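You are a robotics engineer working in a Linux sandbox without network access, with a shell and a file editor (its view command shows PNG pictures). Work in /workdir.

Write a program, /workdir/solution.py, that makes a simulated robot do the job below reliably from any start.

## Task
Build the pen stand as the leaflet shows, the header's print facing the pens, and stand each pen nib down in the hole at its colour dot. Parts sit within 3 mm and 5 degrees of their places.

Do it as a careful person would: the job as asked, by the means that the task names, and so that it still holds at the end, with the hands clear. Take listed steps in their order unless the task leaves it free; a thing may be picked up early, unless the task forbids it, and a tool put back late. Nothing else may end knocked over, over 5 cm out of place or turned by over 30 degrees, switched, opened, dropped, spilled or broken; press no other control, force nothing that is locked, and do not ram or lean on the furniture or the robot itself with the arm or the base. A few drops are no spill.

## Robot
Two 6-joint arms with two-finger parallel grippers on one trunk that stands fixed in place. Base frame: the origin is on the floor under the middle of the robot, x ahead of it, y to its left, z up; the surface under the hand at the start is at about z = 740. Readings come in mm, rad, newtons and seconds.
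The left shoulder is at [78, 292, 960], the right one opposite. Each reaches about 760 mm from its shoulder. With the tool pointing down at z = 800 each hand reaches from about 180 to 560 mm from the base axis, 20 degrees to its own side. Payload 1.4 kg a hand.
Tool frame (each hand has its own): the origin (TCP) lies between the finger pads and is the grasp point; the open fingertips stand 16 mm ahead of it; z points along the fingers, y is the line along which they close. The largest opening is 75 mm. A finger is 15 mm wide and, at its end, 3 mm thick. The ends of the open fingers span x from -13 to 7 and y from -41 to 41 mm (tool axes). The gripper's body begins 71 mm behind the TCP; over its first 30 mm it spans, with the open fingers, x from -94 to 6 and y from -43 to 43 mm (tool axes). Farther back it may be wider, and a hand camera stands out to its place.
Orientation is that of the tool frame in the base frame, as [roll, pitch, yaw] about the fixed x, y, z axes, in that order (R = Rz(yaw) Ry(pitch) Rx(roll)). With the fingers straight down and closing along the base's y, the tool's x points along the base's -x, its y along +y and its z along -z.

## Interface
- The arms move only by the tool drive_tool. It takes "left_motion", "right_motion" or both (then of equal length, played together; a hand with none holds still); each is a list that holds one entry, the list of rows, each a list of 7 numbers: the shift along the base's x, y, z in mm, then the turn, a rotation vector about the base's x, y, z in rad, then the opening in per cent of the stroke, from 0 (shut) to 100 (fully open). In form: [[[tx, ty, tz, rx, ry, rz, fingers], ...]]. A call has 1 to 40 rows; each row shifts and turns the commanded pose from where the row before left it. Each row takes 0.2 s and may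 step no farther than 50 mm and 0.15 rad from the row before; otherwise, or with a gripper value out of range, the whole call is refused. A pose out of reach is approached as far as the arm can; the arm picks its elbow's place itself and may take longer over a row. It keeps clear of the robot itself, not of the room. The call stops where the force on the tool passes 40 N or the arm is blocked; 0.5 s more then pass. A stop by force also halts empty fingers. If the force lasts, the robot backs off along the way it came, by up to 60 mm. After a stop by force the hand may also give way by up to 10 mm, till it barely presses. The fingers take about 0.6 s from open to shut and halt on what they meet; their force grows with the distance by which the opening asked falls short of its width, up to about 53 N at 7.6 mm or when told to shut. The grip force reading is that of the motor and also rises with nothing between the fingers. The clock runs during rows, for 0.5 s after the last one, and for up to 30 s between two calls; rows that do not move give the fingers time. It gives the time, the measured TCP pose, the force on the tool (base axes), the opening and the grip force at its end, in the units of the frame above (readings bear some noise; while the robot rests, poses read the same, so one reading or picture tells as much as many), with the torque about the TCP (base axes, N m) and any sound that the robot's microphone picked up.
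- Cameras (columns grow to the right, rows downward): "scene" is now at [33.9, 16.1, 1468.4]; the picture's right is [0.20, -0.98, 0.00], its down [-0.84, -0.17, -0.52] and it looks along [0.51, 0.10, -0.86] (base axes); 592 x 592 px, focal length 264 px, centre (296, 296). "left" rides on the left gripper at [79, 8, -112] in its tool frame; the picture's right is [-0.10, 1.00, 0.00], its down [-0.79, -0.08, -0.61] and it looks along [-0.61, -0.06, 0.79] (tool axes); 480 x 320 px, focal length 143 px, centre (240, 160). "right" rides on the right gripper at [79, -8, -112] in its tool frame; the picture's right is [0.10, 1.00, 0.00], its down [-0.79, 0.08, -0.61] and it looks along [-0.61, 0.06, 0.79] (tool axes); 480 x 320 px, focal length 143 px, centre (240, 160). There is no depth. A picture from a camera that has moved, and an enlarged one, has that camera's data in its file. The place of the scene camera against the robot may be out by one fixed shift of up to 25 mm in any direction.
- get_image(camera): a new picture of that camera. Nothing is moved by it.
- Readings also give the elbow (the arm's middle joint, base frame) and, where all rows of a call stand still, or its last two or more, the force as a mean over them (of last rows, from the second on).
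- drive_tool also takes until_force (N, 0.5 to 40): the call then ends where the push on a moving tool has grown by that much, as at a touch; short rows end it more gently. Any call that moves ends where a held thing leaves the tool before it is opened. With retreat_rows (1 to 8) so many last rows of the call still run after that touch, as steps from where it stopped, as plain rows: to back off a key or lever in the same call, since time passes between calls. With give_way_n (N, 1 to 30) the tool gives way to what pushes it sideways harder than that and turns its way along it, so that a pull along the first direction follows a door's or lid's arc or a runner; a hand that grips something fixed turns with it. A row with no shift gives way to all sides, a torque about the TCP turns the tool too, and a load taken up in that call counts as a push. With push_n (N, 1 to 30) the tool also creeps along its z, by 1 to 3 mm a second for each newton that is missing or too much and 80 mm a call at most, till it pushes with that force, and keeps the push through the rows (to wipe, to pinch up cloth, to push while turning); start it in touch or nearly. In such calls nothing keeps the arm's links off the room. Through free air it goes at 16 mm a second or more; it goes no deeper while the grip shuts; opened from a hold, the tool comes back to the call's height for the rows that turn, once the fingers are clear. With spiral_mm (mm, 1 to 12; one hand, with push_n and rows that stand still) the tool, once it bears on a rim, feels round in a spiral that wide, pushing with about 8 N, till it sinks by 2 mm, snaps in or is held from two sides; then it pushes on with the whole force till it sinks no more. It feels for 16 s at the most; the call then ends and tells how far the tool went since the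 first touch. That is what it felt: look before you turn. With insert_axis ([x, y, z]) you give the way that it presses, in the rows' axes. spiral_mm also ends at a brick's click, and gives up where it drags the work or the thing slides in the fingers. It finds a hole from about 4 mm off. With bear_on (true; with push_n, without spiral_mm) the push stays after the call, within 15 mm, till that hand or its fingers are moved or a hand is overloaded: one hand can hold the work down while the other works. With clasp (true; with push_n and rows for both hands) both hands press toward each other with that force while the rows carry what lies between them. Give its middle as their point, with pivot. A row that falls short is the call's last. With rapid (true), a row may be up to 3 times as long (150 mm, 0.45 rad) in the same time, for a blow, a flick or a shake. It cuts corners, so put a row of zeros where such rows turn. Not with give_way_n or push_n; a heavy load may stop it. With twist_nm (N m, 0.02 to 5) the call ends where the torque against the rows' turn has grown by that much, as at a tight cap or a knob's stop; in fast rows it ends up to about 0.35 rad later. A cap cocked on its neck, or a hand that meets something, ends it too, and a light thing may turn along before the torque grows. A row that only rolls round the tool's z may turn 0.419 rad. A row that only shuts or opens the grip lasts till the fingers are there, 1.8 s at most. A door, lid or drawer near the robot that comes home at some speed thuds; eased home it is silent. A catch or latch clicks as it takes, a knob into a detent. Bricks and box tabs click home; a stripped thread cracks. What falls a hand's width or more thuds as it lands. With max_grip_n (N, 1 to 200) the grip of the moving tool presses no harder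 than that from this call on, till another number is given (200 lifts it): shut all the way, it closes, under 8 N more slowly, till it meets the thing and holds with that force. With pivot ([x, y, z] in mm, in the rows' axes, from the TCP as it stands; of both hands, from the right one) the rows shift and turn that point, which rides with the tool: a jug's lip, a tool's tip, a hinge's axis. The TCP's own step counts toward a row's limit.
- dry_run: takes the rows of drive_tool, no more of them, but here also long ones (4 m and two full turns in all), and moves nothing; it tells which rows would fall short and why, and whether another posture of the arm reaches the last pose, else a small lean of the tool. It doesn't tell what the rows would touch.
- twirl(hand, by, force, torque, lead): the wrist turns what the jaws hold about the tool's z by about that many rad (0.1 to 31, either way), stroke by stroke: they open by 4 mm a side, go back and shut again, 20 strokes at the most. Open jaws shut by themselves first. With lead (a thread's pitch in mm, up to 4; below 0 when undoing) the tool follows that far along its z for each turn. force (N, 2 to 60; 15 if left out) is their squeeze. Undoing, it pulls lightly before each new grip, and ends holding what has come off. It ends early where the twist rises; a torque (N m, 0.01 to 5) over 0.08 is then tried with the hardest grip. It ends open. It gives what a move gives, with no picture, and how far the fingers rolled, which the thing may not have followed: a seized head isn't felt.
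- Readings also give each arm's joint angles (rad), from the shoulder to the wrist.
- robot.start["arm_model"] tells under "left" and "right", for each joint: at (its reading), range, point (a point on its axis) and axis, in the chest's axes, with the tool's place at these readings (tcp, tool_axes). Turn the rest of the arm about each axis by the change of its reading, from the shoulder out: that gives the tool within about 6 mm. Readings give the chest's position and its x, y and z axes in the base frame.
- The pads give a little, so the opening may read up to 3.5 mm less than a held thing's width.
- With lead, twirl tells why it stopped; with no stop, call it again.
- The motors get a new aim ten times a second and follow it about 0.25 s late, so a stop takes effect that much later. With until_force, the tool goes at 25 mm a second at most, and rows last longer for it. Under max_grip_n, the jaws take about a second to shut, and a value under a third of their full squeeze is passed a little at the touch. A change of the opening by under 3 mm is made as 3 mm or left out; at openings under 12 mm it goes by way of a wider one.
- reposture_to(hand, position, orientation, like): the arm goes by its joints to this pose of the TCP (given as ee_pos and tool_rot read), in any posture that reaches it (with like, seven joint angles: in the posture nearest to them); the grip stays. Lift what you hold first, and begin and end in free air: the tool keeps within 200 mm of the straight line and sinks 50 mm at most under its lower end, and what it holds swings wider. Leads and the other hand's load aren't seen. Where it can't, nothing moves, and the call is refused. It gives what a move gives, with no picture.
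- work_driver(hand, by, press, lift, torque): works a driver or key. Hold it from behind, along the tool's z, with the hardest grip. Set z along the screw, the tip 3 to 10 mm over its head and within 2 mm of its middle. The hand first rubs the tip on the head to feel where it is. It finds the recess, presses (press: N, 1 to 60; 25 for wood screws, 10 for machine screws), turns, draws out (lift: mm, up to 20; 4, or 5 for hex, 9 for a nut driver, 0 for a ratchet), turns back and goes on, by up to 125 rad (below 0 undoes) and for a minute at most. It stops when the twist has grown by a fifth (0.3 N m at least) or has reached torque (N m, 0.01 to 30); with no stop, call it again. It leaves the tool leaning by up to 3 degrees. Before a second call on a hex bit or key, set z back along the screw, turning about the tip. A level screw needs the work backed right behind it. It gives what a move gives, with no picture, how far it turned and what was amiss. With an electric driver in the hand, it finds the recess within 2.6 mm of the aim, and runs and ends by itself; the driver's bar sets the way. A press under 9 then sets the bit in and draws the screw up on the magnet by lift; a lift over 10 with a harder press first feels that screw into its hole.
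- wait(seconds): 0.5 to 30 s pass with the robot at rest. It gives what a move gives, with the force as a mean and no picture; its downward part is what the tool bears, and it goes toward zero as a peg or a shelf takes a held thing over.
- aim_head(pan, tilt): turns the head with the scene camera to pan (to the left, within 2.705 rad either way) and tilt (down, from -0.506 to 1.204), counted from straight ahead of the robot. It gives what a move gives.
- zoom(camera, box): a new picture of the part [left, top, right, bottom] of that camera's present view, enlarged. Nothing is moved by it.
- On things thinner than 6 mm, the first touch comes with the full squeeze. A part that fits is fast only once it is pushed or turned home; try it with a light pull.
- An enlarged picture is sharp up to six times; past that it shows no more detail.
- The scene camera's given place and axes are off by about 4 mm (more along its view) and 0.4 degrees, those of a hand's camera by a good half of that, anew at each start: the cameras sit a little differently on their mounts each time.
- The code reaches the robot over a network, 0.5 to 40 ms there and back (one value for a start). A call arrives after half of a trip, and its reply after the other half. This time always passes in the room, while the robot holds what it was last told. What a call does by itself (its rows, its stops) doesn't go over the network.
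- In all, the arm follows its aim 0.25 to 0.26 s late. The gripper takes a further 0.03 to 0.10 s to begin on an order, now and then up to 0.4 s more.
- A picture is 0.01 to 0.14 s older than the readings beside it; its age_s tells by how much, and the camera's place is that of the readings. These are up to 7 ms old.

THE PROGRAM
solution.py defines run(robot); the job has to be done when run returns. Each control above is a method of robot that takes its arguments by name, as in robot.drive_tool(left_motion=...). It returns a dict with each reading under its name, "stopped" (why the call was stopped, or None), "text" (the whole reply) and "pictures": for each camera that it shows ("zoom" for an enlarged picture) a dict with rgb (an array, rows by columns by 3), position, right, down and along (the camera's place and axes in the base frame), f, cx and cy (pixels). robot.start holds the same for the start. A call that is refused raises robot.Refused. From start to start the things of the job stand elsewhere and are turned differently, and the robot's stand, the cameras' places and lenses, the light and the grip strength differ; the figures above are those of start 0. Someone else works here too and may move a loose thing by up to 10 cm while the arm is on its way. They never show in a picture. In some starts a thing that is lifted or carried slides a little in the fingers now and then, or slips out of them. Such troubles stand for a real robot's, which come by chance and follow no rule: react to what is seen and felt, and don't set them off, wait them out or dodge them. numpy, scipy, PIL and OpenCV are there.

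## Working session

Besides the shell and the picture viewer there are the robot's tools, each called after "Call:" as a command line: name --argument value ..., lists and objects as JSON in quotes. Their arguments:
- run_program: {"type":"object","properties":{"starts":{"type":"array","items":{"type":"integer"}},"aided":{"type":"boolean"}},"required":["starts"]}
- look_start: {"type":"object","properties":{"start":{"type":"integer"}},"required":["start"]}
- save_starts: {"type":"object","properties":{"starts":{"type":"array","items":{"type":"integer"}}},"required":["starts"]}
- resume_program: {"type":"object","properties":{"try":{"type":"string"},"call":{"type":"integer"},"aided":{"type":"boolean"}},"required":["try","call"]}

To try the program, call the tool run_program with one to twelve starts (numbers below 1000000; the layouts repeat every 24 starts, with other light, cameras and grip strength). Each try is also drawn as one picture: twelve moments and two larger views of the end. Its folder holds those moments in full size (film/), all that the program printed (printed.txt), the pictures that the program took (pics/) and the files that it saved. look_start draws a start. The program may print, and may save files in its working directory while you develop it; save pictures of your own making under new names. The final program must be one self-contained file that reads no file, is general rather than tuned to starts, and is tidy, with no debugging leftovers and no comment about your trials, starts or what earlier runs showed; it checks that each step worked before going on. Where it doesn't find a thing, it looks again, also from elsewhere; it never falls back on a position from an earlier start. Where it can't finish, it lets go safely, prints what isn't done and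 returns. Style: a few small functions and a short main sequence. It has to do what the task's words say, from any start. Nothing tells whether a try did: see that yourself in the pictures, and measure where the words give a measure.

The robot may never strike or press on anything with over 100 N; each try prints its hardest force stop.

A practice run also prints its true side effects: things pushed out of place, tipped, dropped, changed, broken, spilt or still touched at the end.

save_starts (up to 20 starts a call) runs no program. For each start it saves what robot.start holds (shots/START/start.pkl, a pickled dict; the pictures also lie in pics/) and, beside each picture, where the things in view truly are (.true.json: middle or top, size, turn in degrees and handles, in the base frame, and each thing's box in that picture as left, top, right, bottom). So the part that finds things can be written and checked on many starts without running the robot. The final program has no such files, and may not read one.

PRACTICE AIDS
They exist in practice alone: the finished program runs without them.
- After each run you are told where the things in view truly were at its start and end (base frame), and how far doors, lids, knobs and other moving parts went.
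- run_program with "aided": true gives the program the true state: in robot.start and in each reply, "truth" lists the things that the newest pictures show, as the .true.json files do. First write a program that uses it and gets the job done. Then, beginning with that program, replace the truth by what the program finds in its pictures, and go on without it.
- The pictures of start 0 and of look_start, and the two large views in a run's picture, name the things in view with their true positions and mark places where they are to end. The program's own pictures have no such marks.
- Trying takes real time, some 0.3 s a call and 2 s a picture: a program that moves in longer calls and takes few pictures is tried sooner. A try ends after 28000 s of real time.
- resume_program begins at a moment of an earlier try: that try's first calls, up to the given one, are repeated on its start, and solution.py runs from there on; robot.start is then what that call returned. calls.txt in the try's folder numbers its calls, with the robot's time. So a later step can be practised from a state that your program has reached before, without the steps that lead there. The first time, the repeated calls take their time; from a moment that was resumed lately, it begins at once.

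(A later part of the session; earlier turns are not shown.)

Call:
run_program --starts '[84,85,86,87,88,89,90,91,92,93,94,95]'

```text
start 84: the program ran to its end; ended at 1072 s after 664 calls; force stops 0; side effects: none; picture: runs/036_start84/film.png
truly, at the start (base frame, mm): pen stand base middle [501.0, -52.0, 751.0], turned -115.0 degrees; side panel middle [353.0, 162.0, 809.0], turned 27.0 degrees; side panel middle [403.0, 186.0, 809.0], turned -153.0 degrees; header board middle [457.0, 224.0, 871.0], turned -63.0 degrees; step block middle [300.0, -44.0, 763.0], turned 156.0 degrees; three-hole plate middle [398.0, -330.0, 757.0], turned -87.0 degrees; two-hole plate middle [318.0, -335.0, 757.0], turned -87.0 degrees; stick pen middle [491.0, -305.0, 820.0], turned -88.0 degrees; stick pen middle [493.0, -347.0, 820.0], turned -88.0 degrees; stick pen middle [495.0, -389.0, 820.0], turned -88.0 degrees; stick pen middle [497.0, -431.0, 820.0], turned -88.0 degrees; stick pen middle [498.0, -473.0, 820.0], turned -88.0 degrees; plate rest middle [358.0, -333.0, 747.0], turned -87.0 degrees; slotted block middle [403.0, 196.0, 753.0], turned -63.0 degrees; pen block middle [494.0, -387.0, 760.0], turned -88.0 degrees
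truly, at the end (base frame, mm): pen stand base middle [457.0, -71.0, 751.0], turned -83.0 degrees; side panel middle [457.0, -151.0, 805.0], turned -83.0 degrees; side panel middle [438.0, 8.0, 805.0], turned -83.0 degrees; header board middle [510.0, -64.0, 867.0], turned -83.0 degrees; step block middle [474.0, -68.0, 779.0], turned -83.0 degrees; three-hole plate middle [418.0, -75.0, 815.0], turned -83.0 degrees; two-hole plate middle [474.0, -69.0, 857.0], turned -83.0 degrees; stick pen middle [470.0, -40.0, 858.0], turned -42.0 degrees; stick pen middle [423.0, -120.0, 818.0], turned -53.0 degrees; stick pen middle [412.0, -29.0, 818.0], turned -38.0 degrees; stick pen middle [478.0, -99.0, 858.0], turned -38.0 degrees; stick pen middle [418.0, -74.0, 818.0], turned -39.0 degrees; plate rest middle [358.0, -333.0, 747.0], turned -87.0 degrees; short ruler middle [353.0, 753.0, 842.0], turned 84.0 degrees; long ruler middle [458.0, 737.0, 867.0], turned -96.0 degrees; pen block middle [494.0, -387.0, 760.0], turned -87.0 degrees
The pen stand is built and filled.

start 85: the program ran to its end; ended at 948 s after 589 calls; force stops 0; side effects: none; picture: runs/036_start85/film.png
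truly, at the start (base frame, mm): pen stand base middle [451.0, -35.0, 751.0], turned -169.0 degrees; side panel middle [410.0, 201.0, 809.0], turned 23.0 degrees; side panel middle [461.0, 220.0, 809.0], turned -157.0 degrees; header board middle [518.0, 254.0, 871.0], turned -67.0 degrees; step block middle [275.0, -34.0, 763.0], turned 111.0 degrees; three-hole plate middle [371.0, -259.0, 757.0], turned -99.0 degrees; two-hole plate middle [292.0, -247.0, 757.0], turned -99.0 degrees; stick pen middle [508.0, -263.0, 820.0], turned -69.0 degrees; stick pen middle [524.0, -302.0, 820.0], turned -69.0 degrees; stick pen middle [539.0, -341.0, 820.0], turned -69.0 degrees; stick pen middle [554.0, -380.0, 820.0], turned -69.0 degrees; stick pen middle [570.0, -419.0, 820.0], turned -69.0 degrees; slotted block middle [462.0, 231.0, 753.0], turned -67.0 degrees; plate rest middle [332.0, -253.0, 747.0], turned -99.0 degrees; pen block middle [538.0, -340.0, 760.0], turned -69.0 degrees
truly, at the end (base frame, mm): pen stand base middle [397.0, -27.0, 751.0], turned -75.0 degrees; side panel middle [409.0, -107.0, 805.0], turned -75.0 degrees; side panel middle [367.0, 48.0, 805.0], turned -75.0 degrees; header board middle [451.0, -12.0, 867.0], turned -75.0 degrees; step block middle [414.0, -23.0, 779.0], turned 105.0 degrees; three-hole plate middle [360.0, -37.0, 815.0], turned -75.0 degrees; two-hole plate middle [414.0, -23.0, 857.0], turned -75.0 degrees; stick pen middle [405.0, 6.0, 858.0], turned -29.0 degrees; stick pen middle [371.0, -81.0, 818.0], turned -29.0 degrees; stick pen middle [347.0, 7.0, 818.0], turned -14.0 degrees; stick pen middle [421.0, -52.0, 858.0], turned -29.0 degrees; stick pen middle [359.0, -36.0, 818.0], turned -15.0 degrees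; plate rest middle [332.0, -253.0, 747.0], turned -99.0 degrees; long ruler middle [458.0, 787.0, 867.0], turned -96.0 degrees; slotted block middle [462.0, 231.0, 753.0], turned -67.0 degrees
The pen stand is built and filled.

start 86: the program ran to its end; ended at 942 s after 601 calls; force stops 0; side effects: none; picture: runs/036_start86/film.png
truly, at the start (base frame, mm): pen stand base middle [422.0, -42.0, 751.0], turned 159.0 degrees; side panel middle [318.0, 270.0, 809.0], turned -11.0 degrees; side panel middle [372.0, 257.0, 809.0], turned 169.0 degrees; header board middle [438.0, 253.0, 871.0], turned -101.0 degrees; step block middle [245.0, 71.0, 763.0], turned 70.0 degrees; three-hole plate middle [333.0, -342.0, 757.0], turned -96.0 degrees; two-hole plate middle [253.0, -334.0, 757.0], turned -96.0 degrees; stick pen middle [442.0, -264.0, 820.0], turned -76.0 degrees; stick pen middle [452.0, -305.0, 820.0], turned -76.0 degrees; stick pen middle [462.0, -346.0, 820.0], turned -76.0 degrees; stick pen middle [472.0, -386.0, 820.0], turned -76.0 degrees; stick pen middle [482.0, -427.0, 820.0], turned -76.0 degrees; slotted block middle [379.0, 265.0, 753.0], turned -101.0 degrees; plate rest middle [293.0, -338.0, 747.0], turned -96.0 degrees; pen block middle [461.0, -344.0, 760.0], turned -76.0 degrees
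truly, at the end (base frame, mm): pen stand base middle [427.0, -38.0, 751.0], turned -84.0 degrees; side panel middle [427.0, -118.0, 805.0], turned -84.0 degrees; side panel middle [409.0, 41.0, 805.0], turned -84.0 degrees; header board middle [483.0, -31.0, 867.0], turned -84.0 degrees; step block middle [445.0, -36.0, 779.0], turned 96.0 degrees; three-hole plate middle [390.0, -42.0, 815.0], turned -84.0 degrees; two-hole plate middle [445.0, -36.0, 857.0], turned -84.0 degrees; stick pen middle [442.0, -6.0, 858.0], turned -39.0 degrees; stick pen middle [395.0, -88.0, 818.0], turned -39.0 degrees; stick pen middle [384.0, 4.0, 818.0], turned -23.0 degrees; stick pen middle [449.0, -66.0, 858.0], turned -24.0 degrees; stick pen middle [390.0, -41.0, 818.0], turned -24.0 degrees; plate rest middle [293.0, -338.0, 747.0], turned -96.0 degrees; slotted block middle [379.0, 264.0, 753.0], turned -102.0 degrees; pen block middle [461.0, -345.0, 760.0], turned -76.0 degrees; long ruler middle [408.0, 787.0, 867.0], turned -96.0 degrees
The pen stand is built and filled.

start 87: the program ran to its end; ended at 1066 s after 641 calls; force stops 0; side effects: none; picture: runs/036_start87/film.png
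truly, at the start (base frame, mm): pen stand base middle [468.0, 96.0, 751.0], turned -25.0 degrees; side panel middle [317.0, 393.0, 809.0], turned -8.0 degrees; side panel middle [372.0, 384.0, 809.0], turned 172.0 degrees; header board middle [438.0, 384.0, 871.0], turned -98.0 degrees; step block middle [288.0, 52.0, 763.0], turned 85.0 degrees; three-hole plate middle [404.0, -126.0, 757.0], turned -87.0 degrees; two-hole plate middle [324.0, -129.0, 757.0], turned -87.0 degrees; stick pen middle [528.0, -71.0, 820.0], turned -102.0 degrees; stick pen middle [520.0, -112.0, 820.0], turned -102.0 degrees; stick pen middle [511.0, -153.0, 820.0], turned -102.0 degrees; stick pen middle [502.0, -194.0, 820.0], turned -102.0 degrees; stick pen middle [493.0, -235.0, 820.0], turned -102.0 degrees; slotted block middle [378.0, 392.0, 753.0], turned -98.0 degrees; plate rest middle [364.0, -128.0, 747.0], turned -87.0 degrees; pen block middle [511.0, -151.0, 760.0], turned -102.0 degrees
truly, at the end (base frame, mm): pen stand base middle [477.0, 130.0, 751.0], turned -84.0 degrees; side panel middle [476.0, 49.0, 805.0], turned -84.0 degrees; side panel middle [460.0, 208.0, 805.0], turned -84.0 degrees; header board middle [532.0, 135.0, 867.0], turned -84.0 degrees; step block middle [495.0, 131.0, 779.0], turned 96.0 degrees; three-hole plate middle [439.0, 126.0, 815.0], turned -84.0 degrees; two-hole plate middle [495.0, 132.0, 857.0], turned -84.0 degrees; stick pen middle [493.0, 162.0, 858.0], turned -84.0 degrees; stick pen middle [444.0, 81.0, 818.0], turned -70.0 degrees; stick pen middle [435.0, 171.0, 818.0], turned -71.0 degrees; stick pen middle [498.0, 101.0, 858.0], turned -71.0 degrees; stick pen middle [439.0, 127.0, 818.0], turned -54.0 degrees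; slotted block middle [376.0, 386.0, 753.0], turned -98.0 degrees
The pen stand is built and filled.

start 88: the program ran to its end; ended at 973 s after 606 calls; force stops 0; side effects: none; picture: runs/036_start88/film.png
truly, at the start (base frame, mm): pen stand base middle [453.0, -60.0, 751.0], turned -103.0 degrees; side panel middle [354.0, 207.0, 809.0], turned 13.0 degrees; side panel middle [408.0, 217.0, 809.0], turned -167.0 degrees; header board middle [470.0, 241.0, 871.0], turned -77.0 degrees; step block middle [268.0, -125.0, 763.0], turned 31.0 degrees; three-hole plate middle [339.0, -319.0, 757.0], turned -84.0 degrees; two-hole plate middle [259.0, -328.0, 757.0], turned -84.0 degrees; stick pen middle [461.0, -311.0, 820.0], turned -96.0 degrees; stick pen middle [457.0, -353.0, 820.0], turned -96.0 degrees; stick pen middle [453.0, -395.0, 820.0], turned -96.0 degrees; stick pen middle [449.0, -436.0, 820.0], turned -96.0 degrees; stick pen middle [445.0, -478.0, 820.0], turned -96.0 degrees; plate rest middle [299.0, -323.0, 747.0], turned -84.0 degrees; slotted block middle [411.0, 227.0, 753.0], turned -77.0 degrees; pen block middle [453.0, -393.0, 760.0], turned -96.0 degrees
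truly, at the end (base frame, mm): pen stand base middle [414.0, -40.0, 751.0], turned -84.0 degrees; side panel middle [414.0, -120.0, 805.0], turned -84.0 degrees; side panel middle [397.0, 39.0, 805.0], turned -84.0 degrees; header board middle [470.0, -33.0, 867.0], turned -84.0 degrees; step block middle [432.0, -38.0, 779.0], turned 96.0 degrees; three-hole plate middle [376.0, -44.0, 815.0], turned -84.0 degrees; two-hole plate middle [432.0, -37.0, 857.0], turned -84.0 degrees; stick pen middle [428.0, -8.0, 858.0], turned -51.0 degrees; stick pen middle [381.0, -90.0, 818.0], turned -54.0 degrees; stick pen middle [372.0, 1.0, 818.0], turned -39.0 degrees; stick pen middle [435.0, -67.0, 858.0], turned -39.0 degrees; stick pen middle [376.0, -45.0, 818.0], turned -24.0 degrees; plate rest middle [299.0, -323.0, 747.0], turned -84.0 degrees; long ruler middle [408.0, 737.0, 867.0], turned -96.0 degrees; pen block middle [452.0, -393.0, 760.0], turned -95.0 degrees; geometry set middle [360.0, 822.0, 855.0], turned 84.0 degrees
The pen stand is built and filled.

start 89: the program ran to its end; ended at 2735 s after 1509 calls; force stops 0; side effects: none; picture: runs/036_start89/film.png
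truly, at the start (base frame, mm): pen stand base middle [441.0, -83.0, 751.0], turned 164.0 degrees; side panel middle [272.0, 164.0, 809.0], turned -14.0 degrees; side panel middle [325.0, 149.0, 809.0], turned 166.0 degrees; header board middle [391.0, 142.0, 871.0], turned -104.0 degrees; step block middle [222.0, -152.0, 763.0], turned -86.0 degrees; three-hole plate middle [319.0, -393.0, 757.0], turned -96.0 degrees; two-hole plate middle [240.0, -384.0, 757.0], turned -96.0 degrees; stick pen middle [517.0, -281.0, 820.0], turned -115.0 degrees; stick pen middle [500.0, -319.0, 820.0], turned -115.0 degrees; stick pen middle [482.0, -357.0, 820.0], turned -115.0 degrees; stick pen middle [465.0, -396.0, 820.0], turned -115.0 degrees; stick pen middle [447.0, -434.0, 820.0], turned -115.0 degrees; slotted block middle [332.0, 156.0, 753.0], turned -104.0 degrees; plate rest middle [279.0, -388.0, 747.0], turned -96.0 degrees; pen block middle [483.0, -356.0, 760.0], turned -115.0 degrees
truly, at the end (base frame, mm): pen stand base middle [441.0, -91.0, 751.0], turned -84.0 degrees; side panel middle [441.0, -172.0, 805.0], turned -83.0 degrees; side panel middle [423.0, -13.0, 805.0], turned -84.0 degrees; header board middle [497.0, -85.0, 867.0], turned -84.0 degrees; step block middle [459.0, -89.0, 779.0], turned -84.0 degrees; three-hole plate middle [403.0, -96.0, 815.0], turned -84.0 degrees; two-hole plate middle [459.0, -89.0, 857.0], turned -84.0 degrees; stick pen middle [455.0, -60.0, 858.0], turned -84.0 degrees; stick pen middle [408.0, -142.0, 818.0], turned -84.0 degrees; stick pen middle [398.0, -50.0, 818.0], turned -70.0 degrees; stick pen middle [462.0, -119.0, 858.0], turned -69.0 degrees; stick pen middle [404.0, -96.0, 818.0], turned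 -69.0 degrees; plate rest middle [279.0, -388.0, 747.0], turned -96.0 degrees; short ruler middle [303.0, 753.0, 842.0], turned 84.0 degrees; long ruler middle [408.0, 737.0, 867.0], turned -96.0 degrees; pen block middle [482.0, -356.0, 760.0], turned -115.0 degrees
Taking stock, as the step block does not go in.
Taking stock, as the right hand finds no free way.
Taking stock, as the right hand finds no free way.
Taking stock, as the step block does not go in.
Taking stock, as the header does not go in.
Taking stock, as the header does not go in.
Taking stock, as the header does not go in.
Taking stock, as the header does not go in.
Taking stock, as the header does not go in.
Taking stock, as the right hand stopped: row 3 (row 3: joint 4 at its end (1 is at the shoulder); short by 38.0 mm and 0.052 rad).
The pen stand is built and filled.

start 90: the program ran to its end; ended at 980 s after 604 calls; force stops 0; side effects: none; picture: runs/036_start90/film.png
truly, at the start (base frame, mm): pen stand base middle [476.0, 100.0, 751.0], turned -179.0 degrees; side panel middle [452.0, 321.0, 809.0], turned 8.0 degrees; side panel middle [506.0, 327.0, 809.0], turned -172.0 degrees; header board middle [570.0, 346.0, 871.0], turned -82.0 degrees; step block middle [374.0, -73.0, 763.0], turned 131.0 degrees; three-hole plate middle [433.0, -293.0, 757.0], turned -101.0 degrees; two-hole plate middle [355.0, -278.0, 757.0], turned -101.0 degrees; stick pen middle [542.0, -141.0, 820.0], turned -88.0 degrees; stick pen middle [544.0, -183.0, 820.0], turned -88.0 degrees; stick pen middle [545.0, -225.0, 820.0], turned -88.0 degrees; stick pen middle [547.0, -267.0, 820.0], turned -88.0 degrees; stick pen middle [548.0, -309.0, 820.0], turned -88.0 degrees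; plate rest middle [394.0, -285.0, 747.0], turned -101.0 degrees; slotted block middle [510.0, 337.0, 753.0], turned -82.0 degrees; pen block middle [545.0, -223.0, 760.0], turned -88.0 degrees
truly, at the end (base frame, mm): pen stand base middle [465.0, 67.0, 751.0], turned -84.0 degrees; side panel middle [465.0, -13.0, 805.0], turned -84.0 degrees; side panel middle [448.0, 146.0, 805.0], turned -84.0 degrees; header board middle [521.0, 73.0, 867.0], turned -84.0 degrees; step block middle [483.0, 69.0, 779.0], turned 96.0 degrees; three-hole plate middle [428.0, 64.0, 815.0], turned -84.0 degrees; two-hole plate middle [483.0, 69.0, 857.0], turned -84.0 degrees; stick pen middle [479.0, 99.0, 858.0], turned -54.0 degrees; stick pen middle [433.0, 19.0, 818.0], turned -54.0 degrees; stick pen middle [423.0, 109.0, 818.0], turned -39.0 degrees; stick pen middle [487.0, 39.0, 858.0], turned -54.0 degrees; stick pen middle [428.0, 63.0, 818.0], turned -39.0 degrees; plate rest middle [394.0, -285.0, 747.0], turned -101.0 degrees; slotted block middle [483.0, 336.0, 753.0], turned -63.0 degrees
The pen stand is built and filled.

start 91: the program ran to its end; ended at 1087 s after 648 calls; force stops 0; side effects: none; picture: runs/036_start91/film.png
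truly, at the start (base frame, mm): pen stand base middle [461.0, 9.0, 751.0], turned 97.0 degrees; side panel middle [452.0, 310.0, 809.0], turned 4.0 degrees; side panel middle [507.0, 312.0, 809.0], turned -176.0 degrees; header board middle [572.0, 326.0, 871.0], turned -86.0 degrees; step block middle [302.0, 56.0, 763.0], turned -53.0 degrees; three-hole plate middle [384.0, -284.0, 757.0], turned -106.0 degrees; two-hole plate middle [307.0, -262.0, 757.0], turned -106.0 degrees; stick pen middle [511.0, -184.0, 820.0], turned -98.0 degrees; stick pen middle [505.0, -226.0, 820.0], turned -98.0 degrees; stick pen middle [499.0, -267.0, 820.0], turned -98.0 degrees; stick pen middle [493.0, -309.0, 820.0], turned -98.0 degrees; stick pen middle [487.0, -350.0, 820.0], turned -98.0 degrees; plate rest middle [345.0, -273.0, 747.0], turned -106.0 degrees; pen block middle [499.0, -265.0, 760.0], turned -98.0 degrees; slotted block middle [512.0, 321.0, 753.0], turned -86.0 degrees
truly, at the end (base frame, mm): pen stand base middle [460.0, 15.0, 751.0], turned -85.0 degrees; side panel middle [459.0, -65.0, 805.0], turned -84.0 degrees; side panel middle [443.0, 94.0, 805.0], turned -84.0 degrees; header board middle [516.0, 21.0, 867.0], turned -85.0 degrees; step block middle [478.0, 17.0, 779.0], turned -85.0 degrees; three-hole plate middle [422.0, 11.0, 815.0], turned -84.0 degrees; two-hole plate middle [477.0, 17.0, 857.0], turned -85.0 degrees; stick pen middle [474.0, 47.0, 858.0], turned -70.0 degrees; stick pen middle [426.0, -35.0, 818.0], turned -70.0 degrees; stick pen middle [418.0, 57.0, 818.0], turned -54.0 degrees; stick pen middle [480.0, -13.0, 858.0], turned -54.0 degrees; stick pen middle [422.0, 12.0, 818.0], turned -54.0 degrees; plate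 rest middle [345.0, -273.0, 747.0], turned -106.0 degrees; slotted block middle [484.0, 318.0, 753.0], turned -105.0 degrees
Taking stock, as the header is not where it was.
The pen stand is built and filled.

start 92: the program ran to its end; ended at 1013 s after 623 calls; force stops 0; side effects: none; picture: runs/036_start92/film.png
truly, at the start (base frame, mm): pen stand base middle [440.0, 89.0, 751.0], turned 175.0 degrees; side panel middle [284.0, 333.0, 809.0], turned 26.0 degrees; side panel middle [335.0, 355.0, 809.0], turned -154.0 degrees; header board middle [390.0, 392.0, 871.0], turned -64.0 degrees; step block middle [245.0, 65.0, 763.0], turned -108.0 degrees; three-hole plate middle [321.0, -222.0, 757.0], turned -99.0 degrees; two-hole plate middle [242.0, -210.0, 757.0], turned -99.0 degrees; stick pen middle [491.0, -172.0, 820.0], turned -105.0 degrees; stick pen middle [480.0, -213.0, 820.0], turned -105.0 degrees; stick pen middle [469.0, -254.0, 820.0], turned -105.0 degrees; stick pen middle [459.0, -294.0, 820.0], turned -105.0 degrees; stick pen middle [448.0, -335.0, 820.0], turned -105.0 degrees; slotted block middle [335.0, 366.0, 753.0], turned -64.0 degrees; plate rest middle [281.0, -216.0, 747.0], turned -99.0 degrees; pen block middle [470.0, -252.0, 760.0], turned -105.0 degrees; leaflet middle [702.0, 170.0, 873.0], turned -94.0 degrees
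truly, at the end (base frame, mm): pen stand base middle [418.0, 74.0, 751.0], turned -84.0 degrees; side panel middle [417.0, -6.0, 805.0], turned -84.0 degrees; side panel middle [401.0, 153.0, 805.0], turned -84.0 degrees; header board middle [474.0, 80.0, 867.0], turned -84.0 degrees; step block middle [436.0, 76.0, 779.0], turned -84.0 degrees; three-hole plate middle [380.0, 70.0, 815.0], turned -84.0 degrees; two-hole plate middle [436.0, 76.0, 857.0], turned -84.0 degrees; stick pen middle [433.0, 107.0, 858.0], turned -55.0 degrees; stick pen middle [384.0, 24.0, 818.0], turned -69.0 degrees; stick pen middle [375.0, 116.0, 818.0], turned -54.0 degrees; stick pen middle [439.0, 46.0, 858.0], turned -54.0 degrees; stick pen middle [379.0, 71.0, 818.0], turned -39.0 degrees; slotted block middle [335.0, 366.0, 753.0], turned -64.0 degrees; plate rest middle [281.0, -216.0, 747.0], turned -99.0 degrees; pen block middle [468.0, -252.0, 760.0], turned -105.0 degrees
Taking stock, as the left hand stopped: row 2 (row 2: the arm would meet the robot's body; short by 4.0 mm and 0.017 rad).
Taking stock, as it found no way there; nothing moved.
The pen stand is built and filled.

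start 93: the program ran to its end; ended at 1020 s after 624 calls; force stops 0; side effects: none; picture: runs/036_start93/film.png
truly, at the start (base frame, mm): pen stand base middle [493.0, 47.0, 751.0], turned -169.0 degrees; side panel middle [334.0, 273.0, 809.0], turned -20.0 degrees; side panel middle [385.0, 252.0, 809.0], turned 160.0 degrees; header board middle [450.0, 239.0, 871.0], turned -110.0 degrees; step block middle [317.0, 8.0, 763.0], turned 95.0 degrees; three-hole plate middle [468.0, -207.0, 757.0], turned -82.0 degrees; two-hole plate middle [389.0, -218.0, 757.0], turned -82.0 degrees; stick pen middle [561.0, -109.0, 820.0], turned -91.0 degrees; stick pen middle [561.0, -151.0, 820.0], turned -91.0 degrees; stick pen middle [560.0, -193.0, 820.0], turned -91.0 degrees; stick pen middle [560.0, -235.0, 820.0], turned -91.0 degrees; stick pen middle [560.0, -277.0, 820.0], turned -91.0 degrees; slotted block middle [393.0, 259.0, 753.0], turned -110.0 degrees; plate rest middle [428.0, -213.0, 747.0], turned -82.0 degrees; pen block middle [560.0, -191.0, 760.0], turned -91.0 degrees
truly, at the end (base frame, mm): pen stand base middle [443.0, -2.0, 751.0], turned -84.0 degrees; side panel middle [443.0, -82.0, 805.0], turned -84.0 degrees; side panel middle [425.0, 77.0, 805.0], turned -84.0 degrees; header board middle [499.0, 4.0, 867.0], turned -84.0 degrees; step block middle [461.0, 0.0, 779.0], turned 97.0 degrees; three-hole plate middle [405.0, -6.0, 815.0], turned 96.0 degrees; two-hole plate middle [460.0, 0.0, 857.0], turned -84.0 degrees; stick pen middle [456.0, 29.0, 858.0], turned -84.0 degrees; stick pen middle [409.0, -51.0, 818.0], turned -69.0 degrees; stick pen middle [400.0, 41.0, 818.0], turned -54.0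 degrees; stick pen middle [463.0, -29.0, 858.0], turned -53.0 degrees; stick pen middle [404.0, -5.0, 818.0], turned -54.0 degrees; slotted block middle [393.0, 259.0, 753.0], turned -110.0 degrees; plate rest middle [428.0, -212.0, 747.0], turned -82.0 degrees
The pen stand is built and filled.

start 94: the program ran to its end; ended at 969 s after 610 calls; force stops 0; side effects: none; picture: runs/036_start94/film.png
truly, at the start (base frame, mm): pen stand base middle [431.0, 92.0, 751.0], turned -79.0 degrees; side panel middle [352.0, 339.0, 809.0], turned 7.0 degrees; side panel middle [407.0, 344.0, 809.0], turned -173.0 degrees; header board middle [471.0, 360.0, 871.0], turned -83.0 degrees; step block middle [255.0, 71.0, 763.0], turned -30.0 degrees; three-hole plate middle [366.0, -258.0, 757.0], turned -101.0 degrees; two-hole plate middle [288.0, -242.0, 757.0], turned -101.0 degrees; stick pen middle [470.0, -133.0, 820.0], turned -78.0 degrees; stick pen middle [479.0, -174.0, 820.0], turned -78.0 degrees; stick pen middle [488.0, -215.0, 820.0], turned -78.0 degrees; stick pen middle [496.0, -256.0, 820.0], turned -78.0 degrees; stick pen middle [505.0, -297.0, 820.0], turned -78.0 degrees; plate rest middle [327.0, -250.0, 747.0], turned -101.0 degrees; slotted block middle [411.0, 353.0, 753.0], turned -83.0 degrees; pen block middle [487.0, -213.0, 760.0], turned -78.0 degrees
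truly, at the end (base frame, mm): pen stand base middle [423.0, 44.0, 751.0], turned -84.0 degrees; side panel middle [422.0, -37.0, 805.0], turned -84.0 degrees; side panel middle [406.0, 122.0, 805.0], turned -84.0 degrees; header board middle [478.0, 50.0, 867.0], turned -84.0 degrees; step block middle [441.0, 45.0, 779.0], turned -84.0 degrees; three-hole plate middle [385.0, 40.0, 815.0], turned -84.0 degrees; two-hole plate middle [440.0, 46.0, 857.0], turned -84.0 degrees; stick pen middle [438.0, 75.0, 858.0], turned -54.0 degrees; stick pen middle [389.0, -7.0, 818.0], turned -54.0 degrees; stick pen middle [381.0, 85.0, 818.0], turned -39.0 degrees; stick pen middle [443.0, 15.0, 858.0], turned -39.0 degrees; stick pen middle [386.0, 40.0, 818.0], turned -24.0 degrees; slotted block middle [410.0, 354.0, 753.0], turned -103.0 degrees; plate rest middle [327.0, -250.0, 747.0], turned -101.0 degrees
The pen stand is built and filled.

start 95: the program ran to its end; ended at 1004 s after 616 calls; force stops 0; side effects: none; picture: runs/036_start95/film.png
truly, at the start (base frame, mm): pen stand base middle [489.0, 49.0, 751.0], turned -78.0 degrees; side panel middle [430.0, 313.0, 809.0], turned 7.0 degrees; side panel middle [485.0, 318.0, 809.0], turned -173.0 degrees; header board middle [549.0, 335.0, 871.0], turned -83.0 degrees; step block middle [319.0, 50.0, 763.0], turned -110.0 degrees; three-hole plate middle [381.0, -203.0, 757.0], turned -93.0 degrees; two-hole plate middle [301.0, -198.0, 757.0], turned -93.0 degrees; stick pen middle [557.0, -167.0, 820.0], turned -107.0 degrees; stick pen middle [544.0, -207.0, 820.0], turned -107.0 degrees; stick pen middle [532.0, -247.0, 820.0], turned -107.0 degrees; stick pen middle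 [519.0, -287.0, 820.0], turned -107.0 degrees; stick pen middle [507.0, -327.0, 820.0], turned -107.0 degrees; plate rest middle [341.0, -200.0, 747.0], turned -93.0 degrees; pen block middle [532.0, -245.0, 760.0], turned -107.0 degrees; slotted block middle [489.0, 327.0, 753.0], turned -83.0 degrees
truly, at the end (base frame, mm): pen stand base middle [447.0, 80.0, 751.0], turned -93.0 degrees; side panel middle [434.0, 0.0, 805.0], turned -93.0 degrees; side panel middle [443.0, 160.0, 805.0], turned -93.0 degrees; header board middle [503.0, 76.0, 867.0], turned -93.0 degrees; step block middle [465.0, 78.0, 779.0], turned -93.0 degrees; three-hole plate middle [409.0, 82.0, 815.0], turned -93.0 degrees; two-hole plate middle [465.0, 79.0, 857.0], turned -93.0 degrees; stick pen middle [466.0, 109.0, 858.0], turned -79.0 degrees; stick pen middle [405.0, 36.0, 818.0], turned -79.0 degrees; stick pen middle [411.0, 128.0, 818.0], turned -63.0 degrees; stick pen middle [462.0, 49.0, 858.0], turned -63.0 degrees; stick pen middle [409.0, 82.0, 818.0], turned -48.0 degrees; plate rest middle [341.0, -200.0, 747.0], turned -93.0 degrees
The pen stand is built and filled.
```

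```bash
cd /workdir; grep -n "TROUBLE\|PICK\|SEATED\|CHECKPOINT\|STROKE\|HANDOVER" runs/036_start89/log.txt | cut -c1-150 | head -50; awk '/PICK step block/{n++} n>=2' runs/036_start89/log.txt | head -75 | cut -c1-170
```

```text
27:STROKE base right [  0.  55.  32. 180.  -0.   0.] 41 41 [ 440. -100.  740.    0.    0.  -84.]
42:CHECKPOINT 50 t 78.0
43:PICK right side panel right 0.25 [   0.     23.71   86.59 -117.56  117.56   18.62] (np.int64(55), np.int64(55))
70:SEATED right side panel [ 0.21 -0.1  -0.36  0.01 -0.12  0.09]
71:CHECKPOINT 88 t 148.2
72:PICK left side panel left 0.25 [   0.     28.    110.   -117.56  117.56   18.62] (np.int64(55), np.int64(55))
107:SEATED left side panel [-0.    0.24 -0.54 -0.04  0.16  0.03]
108:CHECKPOINT 134 t 221.5
109:PICK step block right 0.25 [  40.     -0.     32.   -179.32    0.     15.69] (np.int64(52), np.int64(92))
207:TROUBLE the step block does not go in call 262
213:TROUBLE the right hand finds no free way call 266
218:TROUBLE the right hand finds no free way call 269
236:CHECKPOINT 277 t 505.8
321:TROUBLE the step block does not go in call 391
338:CHECKPOINT 402 t 751.7
399:SEATED step block [ 0.32 -0.03 -0.39 -0.16 -0.02  0.12]
400:CHECKPOINT 489 t 905.8
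401:PICK header right 0.23 [ -30.      0.    222.   -155.88    0.     90.  ] (np.int64(53), np.int64(53))
503:TROUBLE the header does not go in call 621
520:CHECKPOINT 630 t 1164.8
605:TROUBLE the header does not go in call 744
622:CHECKPOINT 753 t 1390.8
707:TROUBLE the header does not go in call 867
724:CHECKPOINT 876 t 1617.9
809:TROUBLE the header does not go in call 990
826:CHECKPOINT 999 t 1846.6
911:TROUBLE the header does not go in call 1113
914:TROUBLE the right hand stopped: row 3 (row 3: joint 4 at its end (1 is at the shoulder); short by 38.0 mm and 0.052 rad) call 1118
930:CHECKPOINT 1125 t 2078.1
958:SEATED header [-0.14  0.51 -0.3   2.7   0.03  0.03]
959:CHECKPOINT 1166 t 2145.7
974:PICK front plate right 0.25 [-10.87   0.    12.96 179.83  -0.     7.85] (np.int64(96), np.int64(96))
1003:SEATED front plate [0.08 0.16 0.16 0.11 0.11 0.18]
1004:CHECKPOINT 1226 t 2253.6
1005:PICK back plate right 0.25 [ 91.5   0.    6.    0.  180.    0. ] (np.int64(96), np.int64(96))
1035:SEATED back plate [ 0.38  0.35 -0.11 -0.31  0.04 -0.01]
1036:CHECKPOINT 1268 t 2322.4
1043:CHECKPOINT 1274 t 2335.1
1044:PICK pen right 0.25 [  0.     0.   132.   110.4  110.4  -29.58] (np.int64(35), np.int64(61))
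1081:SEATED pen [ 0.44  0.2   0.37 -0.32 -0.7  -0.  ]
1082:CHECKPOINT 1323 t 2413.3
1083:PICK pen right 0.25 [  0.     0.   132.   125.61  96.39 -33.66] (np.int64(35), np.int64(61))
1114:SEATED pen [-0.03 -0.13  0.51  0.44  0.11 -0.  ]
1115:CHECKPOINT 1365 t 2480.1
1116:PICK pen right 0.25 [  0.     0.   132.    41.55 155.05  -7.33] (np.int64(61), np.int64(35))
1149:SEATED pen [ 0.1  -0.23  0.28 -0.37  0.25 -0.  ]
1150:CHECKPOINT 1409 t 2555.5
1151:PICK pen right 0.25 [  0.     0.   132.   157.19  65.11 -27.72] (np.int64(61), np.int64(35))
1190:SEATED pen [ 0.22 -0.22  0.16  0.66  0.52  0.  ]
1191:CHECKPOINT 1458 t 2640.7
```

```bash
cd /workdir; ls; ls runs | tail -15; wc -l src/*.py; cat build.py
```

```text
__pycache__
build.py
fitkin.py
inhand.py
leaf.pkl
lk.py
mont.py
pic.py
pics
resume.py
runs
shots
solution.py
src
start0
tab.py
tab.txt
033_start7
034_start17
035_start3
036_start84
036_start85
036_start86
036_start87
036_start88
036_start89
036_start90
036_start91
036_start92
036_start93
036_start94
036_start95
   238 src/arm.py
   181 src/cell.py
    29 src/dbg.py
    55 src/dev.py
   329 src/job.py
   150 src/kin.py
    66 src/log.py
   315 src/plan.py
   234 src/see.py
   236 src/shapes.py
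   213 src/shapes_old.py
    49 src/study.py
   248 src/vis.py
   226 src/vis_old.py
  2569 total
import sys,re
# python3 build.py [final] [extra files]
args=sys.argv[1:]; final='final' in args; extra=[a for a in args if a!='final']
import os
parts=[f for f in ['kin','shapes','vis','arm','cell','plan','see','job'] if os.path.exists(f'/workdir/src/{f}.py')]
s=''.join(open(f'/workdir/src/{f}.py').read() for f in parts)
if final: s='\n'.join(l for l in s.split('\n') if '#DBG' not in l)
else: s+='\n'+open('/workdir/src/dbg.py').read()+'\n'+open('/workdir/src/log.py').read()+''.join('\n'+open(f).read() for f in extra)
compile(s,'solution.py','exec'); open('/workdir/solution.py','w').write(s); print(s.count('\n'),'lines')
```

```bash
cd /workdir; cat src/arm.py
```

```text
# ---------------------------------------------------------------- the arms

STROKE = 75.0
SHAKE, STICKING = 1.9, np.radians([0.1, 0.45, -0.45, 0.25, 0.4, 0.2])
LEVERS = np.array([450, 450, 380, 280, 220, 150])
CROSSBAR = box((-100, 162), (-430, 430), (860, 895))
ROOM = Shape(box((0, 1000), (-900, 900), (600, TABLE)), CROSSBAR, box((-60, 50), (-50, 50), (895, 1500)),
             box((0, 1000), (690, 900), (600, 1100)), box((0, 1000), (-900, -690), (600, 1100))).at(np.eye(4))


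class Trouble(Exception):
    """A step went wrong and has to be begun again."""


def eased(n):
    t = np.arange(1, n + 1) / n
    return t * t * (3 - 2 * t)


def row_between(A, B):
    return np.r_[B[:3, 3] - A[:3, 3], rotvec(B[:3, :3] @ A[:3, :3].T)]


class Arm(Body):
    """An arm. As a body it is the tool where it truly stands: the readings, put right by six joint offsets and a shift."""

    def __init__(self, robot, hand):
        super().__init__(np.eye(4), palm_shape(-SIGN[hand]), name=hand + ' hand')
        self.robot, self.hand, self.q, self.opening, self.calibrated = robot, hand, None, STROKE, False
        self.other = self.load = self.plan = None
        self.bias, self.doubt = np.zeros(9), np.diag(np.r_[np.radians([0.8, 0.5, 0.8, 2.5, 2.2, 2.5]), 15, 13, 4] ** 2)
        self.fingers = {side: Body(np.eye(4), finger_shape(side), self) for side in (-1, 1)}
        self.links = [Body(np.eye(4), shape) for shape in LINKS]
        self.read(robot.start)
        self.aim, self.trim, self.gain = self.reading, np.zeros(6), 0.85
        self.mount = inv(self.reading) @ camera_pose(robot.start['pictures'][hand])
        self.camera = Body(self.mount, parent=self, name=hand, doubt=spread((1.5, 1.5, 3.5), 0.1))

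    def bodies(self):
        return [self, *self.fingers.values(), *self.links]

    def frames(self, q):
        return pose(self.bias[6:]) @ link_frames(self.hand, q + self.bias[:6])

    def joints(self, T):
        """The joint readings at which the tool truly stands at T."""
        return ik(self.hand, pose(-self.bias[6:]) @ T) - self.bias[:6]

    def read(self, reply):
        self.reading = pose(reply[self.hand + '_ee_pos'], Rot.from_euler('xyz', reply[self.hand + '_tool_rot']).as_matrix())
        self.width, q = reply[self.hand + '_gripper_width'], ik(self.hand, self.reading)
        moved = 0 if self.q is None else norm((q - self.q) * LEVERS)
        self.doubt[:6, :6] += np.eye(6) * np.radians(1) ** 2 * (moved / 8000 + 0.004 * min(moved / 3, 1))
        self.assume(q)

    def stir(self, scale):
        self.doubt[:6, :6] += np.eye(6) * np.radians(0.04 * scale) ** 2

    def assume(self, q):
        """Put the arm's bodies where these joint readings have them."""
        self.q = q
        *links, _, self.local = self.frames(q)
        for body, T in zip(self.links, links):
            body.local = T
        for side, finger in self.fingers.items():
            finger.local = pose((0, side * self.width / 2, 0))

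    def slopes(self):
        """How the tool moves, in its own axes, with each of the nine errors."""
        T = self.frames(self.q)[-1]
        turns = [twist(inv(T) @ self.frames(self.q + dq)[-1]) * 1e4 for dq in np.eye(6) / 1e4]
        return np.column_stack(turns + [np.r_[axis, 0, 0, 0] for axis in T[:3, :3]])

    def root(self):
        return self.slopes() @ np.linalg.cholesky(self.doubt)

    def learn(self, z, cov):
        L, J = np.linalg.cholesky(self.doubt), self.slopes()
        self.bias = self.bias + L @ z
        self.bias += L @ np.linalg.pinv(J @ L) @ twist(inv(self.frames(self.q)[-1]) @ self.local)
        self.doubt = L @ cov @ L.T
        self.assume(self.q)

    def solids(self, q, opening):
        """The solids of the fingers, of the palm and of the links."""
        *links, _, T = self.frames(q)
        fingers = [f.shape.at(T @ pose((0, side * opening / 2, 0))) for side, f in self.fingers.items()]
        return np.concatenate(fingers), self.shape.at(T), np.concatenate([s.at(L) for s, L in zip(LINKS, links)])

    def room(self, q, obstacles):
        """How much room the arm and its load have at these joint readings."""
        fingers, palm, links = self.solids(q, self.width)
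        hand = [fingers, palm] + ([self.load.shape.at(self.frames(q)[-1] @ self.load.local)] if self.load else [])
        return min(gap(np.concatenate(hand + [links[1:]]), obstacles, 60), gap(np.concatenate(hand), links[:2], 60))

    def play(self, path):
        """Drive through poses that are given as readings, and come to rest."""
        path = path + path[-1:] * 2
        for start in range(0, len(path), 40):
            poses = [self.aim] + path[start:start + 40]
            rows = [[*map(float, row_between(A, B)), self.opening / STROKE * 100] for A, B in zip(poses, poses[1:])]
            reply = self.robot.drive_tool(**{self.hand + '_motion': [rows]})
            self.read(reply)
            self.other.read(reply)
            self.aim = poses[-1]
            short = next((reply[key] for key in reply if 'out of reach' in key), None)
            if short or reply['stopped']:
                self.halt(reply)
                raise Trouble(f'the {self.name} stopped: {reply["stopped"] or short}')

    def halt(self, reply):
        """Make the pose that the tool has got to the commanded one, as a stop does by itself."""
        self.aim, self.trim = self.reading, np.zeros(6)
        if not reply['stopped']:
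            position, orientation, like = (list(reply[f'{self.hand}_{key}']) for key in ('ee_pos', 'tool_rot', 'joint angles'))
            self.read(self.robot.reposture_to(hand=self.hand, position=position, orientation=orientation, like=like))

    def sweep(self, route):
        """Move through joint readings, easing into each of them."""
        path = []
        for a, b in zip([ik(self.hand, self.aim)] + route, route):
            for n in itertools.count(2 + int(norm((b - a) * LEVERS) / 60)):
                poses = [fk(self.hand, a + t * (b - a)) for t in (0, *eased(n))]
                steps = np.array([row_between(A, B) for A, B in zip(poses, poses[1:])])
                if norm(steps[:, :3]).max() < 42 and norm(steps[:, 3:]).max() < 0.135:
                    break
            path += poses[1:]
        self.trim, self.gain = np.zeros(6), 0.85
        self.play(path)

    def command(self, T, shake=0):
        """The pose to ask for so that the tool comes to T."""
        q = self.joints(T)
        if slack(q) < 0.015:
            raise Trouble(f'the {self.name} cannot reach there')
        return fk(self.hand, (q + self.trim + shake * STICKING).clip(LOW + 0.004, HIGH - 0.004))

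    def intended(self):
        """The true pose that the tool is aiming at."""
        return self.frames(ik(self.hand, self.aim) - self.trim)[-1]

    def trace(self, poses, shake=0):
        """Move through true poses. Small shakes of the joints, which die away at the end, free them from their friction."""
        shakes = shake * np.r_[np.ones(len(poses)), 1, 0.9, 0.8, 0.7, 0.6, 0][:None if shake else len(poses)]
        shakes[::2] *= -1
        self.play([self.command(T, k) for T, k in zip([*poses] + [poses[-1]] * 6, shakes)])

    def slide(self, T, pace=10, shake=0):
        """Move straight to T by so many mm a row."""
        start = self.intended()
        step = row_between(start, T)
        self.trace([blend(start, T, t) for t in eased(1 + int(max(norm(step[:3]), 300 * norm(step[3:])) / pace + 0.6))], shake)

    def settle(self, T, within, points=((0, 0, 16),), pace=10, tries=4):
        """Bring the tool to T until the given points, which ride with it, are within so many mm of their places."""
        for _ in range(tries):
            self.slide(T, pace, SHAKE)
            error = norm(apply(self.T, points) - apply(T, points)).max()
            log('    settle', self.hand, p6(inv(T) @ self.T), round(error, 1), np.degrees(self.trim))  #DBG
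            if error < within:
                return
            self.trim = (self.trim + self.gain * (self.joints(T) - self.q)).clip(-0.03, 0.03)
            self.gain = max(0.55 * self.gain, 0.3)

    def grip(self, opening):
        self.opening = min(opening, STROKE)
        self.play([self.aim])

    def holds(self, width):
        return max(0.6, width - 4.5) < self.width < width + 3

    def relax(self):
        """Aim at the pose that the tool has, so that it presses on nothing."""
        self.slide(self.T)


class Router:
    """Finds joint readings that lead an arm to a goal in free, straight stretches. Near the two ends less margin will do."""

    def __init__(self, arm, goal, obstacles, margin):
        self.arm, self.goal, self.obstacles, self.margin, self.rng = arm, goal, obstacles, margin, np.random.default_rng()
        self.ends = [(q, arm.room(q, obstacles) - 2) for q in (arm.q, goal)]

    def advance(self, a, b):
        """The share of a stretch that is free."""
        length, t = norm((b - a) * LEVERS) + 1e-6, 0
        while t < 1:
            q = a + t * (b - a)
            need = min([self.margin] + [room + 0.12 * norm((q - end) * LEVERS) for end, room in self.ends])
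            spare = self.arm.room(q, self.obstacles) - need
            if spare < 0:
                return max(0, t - 25 / length)
            t += (7 + spare) / length
        return 1

    def grow(self, tree, target):
        way = min(tree, key=lambda w: norm((w[-1] - target) * LEVERS))
        t = self.advance(way[-1], target)
        if t > 0:
            tree.append(way + [way[-1] + t * (target - way[-1])])
        return t

    def explore(self):
        """Grow a random tree from each end until they meet."""
        trees = [[self.arm.q]], [[self.goal]]
        for i in range(700):
            tree, other = trees[i % 2], trees[1 - i % 2]
            target = tree[self.rng.integers(len(tree))][-1] + self.rng.normal(size=6) / LEVERS * self.rng.uniform(20, 140)
            if self.grow(tree, target.clip(LOW + 0.06, HIGH - 0.06)) and self.grow(other, tree[-1][-1]) == 1:
                return self.shorten(trees[0][-1] + trees[1][-1][-2::-1])
        return None

    def shorten(self, route):
        """Cut corners, then leave out every stop that isn't needed."""
        for _ in range(12 if len(route) > 2 else 0):
            i, (s, t) = self.rng.integers(1, len(route) - 1), self.rng.uniform(0.2, 1, 2)
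            a, b = route[i] + s * (route[i - 1] - route[i]), route[i] + t * (route[i + 1] - route[i])
            if self.advance(a, b) == 1:
                route[i:i + 1] = [a, b]
        stops = [0]
        while (here := stops[-1]) < len(route) - 1:
            free = (k for k in range(len(route) - 1, here + 1, -1) if self.advance(route[here], route[k]) == 1)
            stops.append(next(free, here + 1))
        return [route[k] for k in stops]

    def cost(self, route):
        """The hand's way should be short and low, and stay well over the table."""
        P = np.array([fk(self.arm.hand, q)[:3, 3] for a, b in zip(route, route[1:]) for q in np.linspace(a, b, 8)])
        return norm(np.diff(P, axis=0)).sum() + P[:, 2].max() + 3 * max(0, 350 - P[:, 0].min()) + 20 * len(route)

    def route(self):
        """The stops of the best of several ways, or None. A load is worth more tries."""
        if self.advance(self.arm.q, self.goal) == 1:
            return [self.goal]
        routes = list(itertools.takewhile(bool, (self.explore() for _ in range(12 if self.arm.load else 3))))
        return min(routes, key=self.cost)[1:] if routes else None
```

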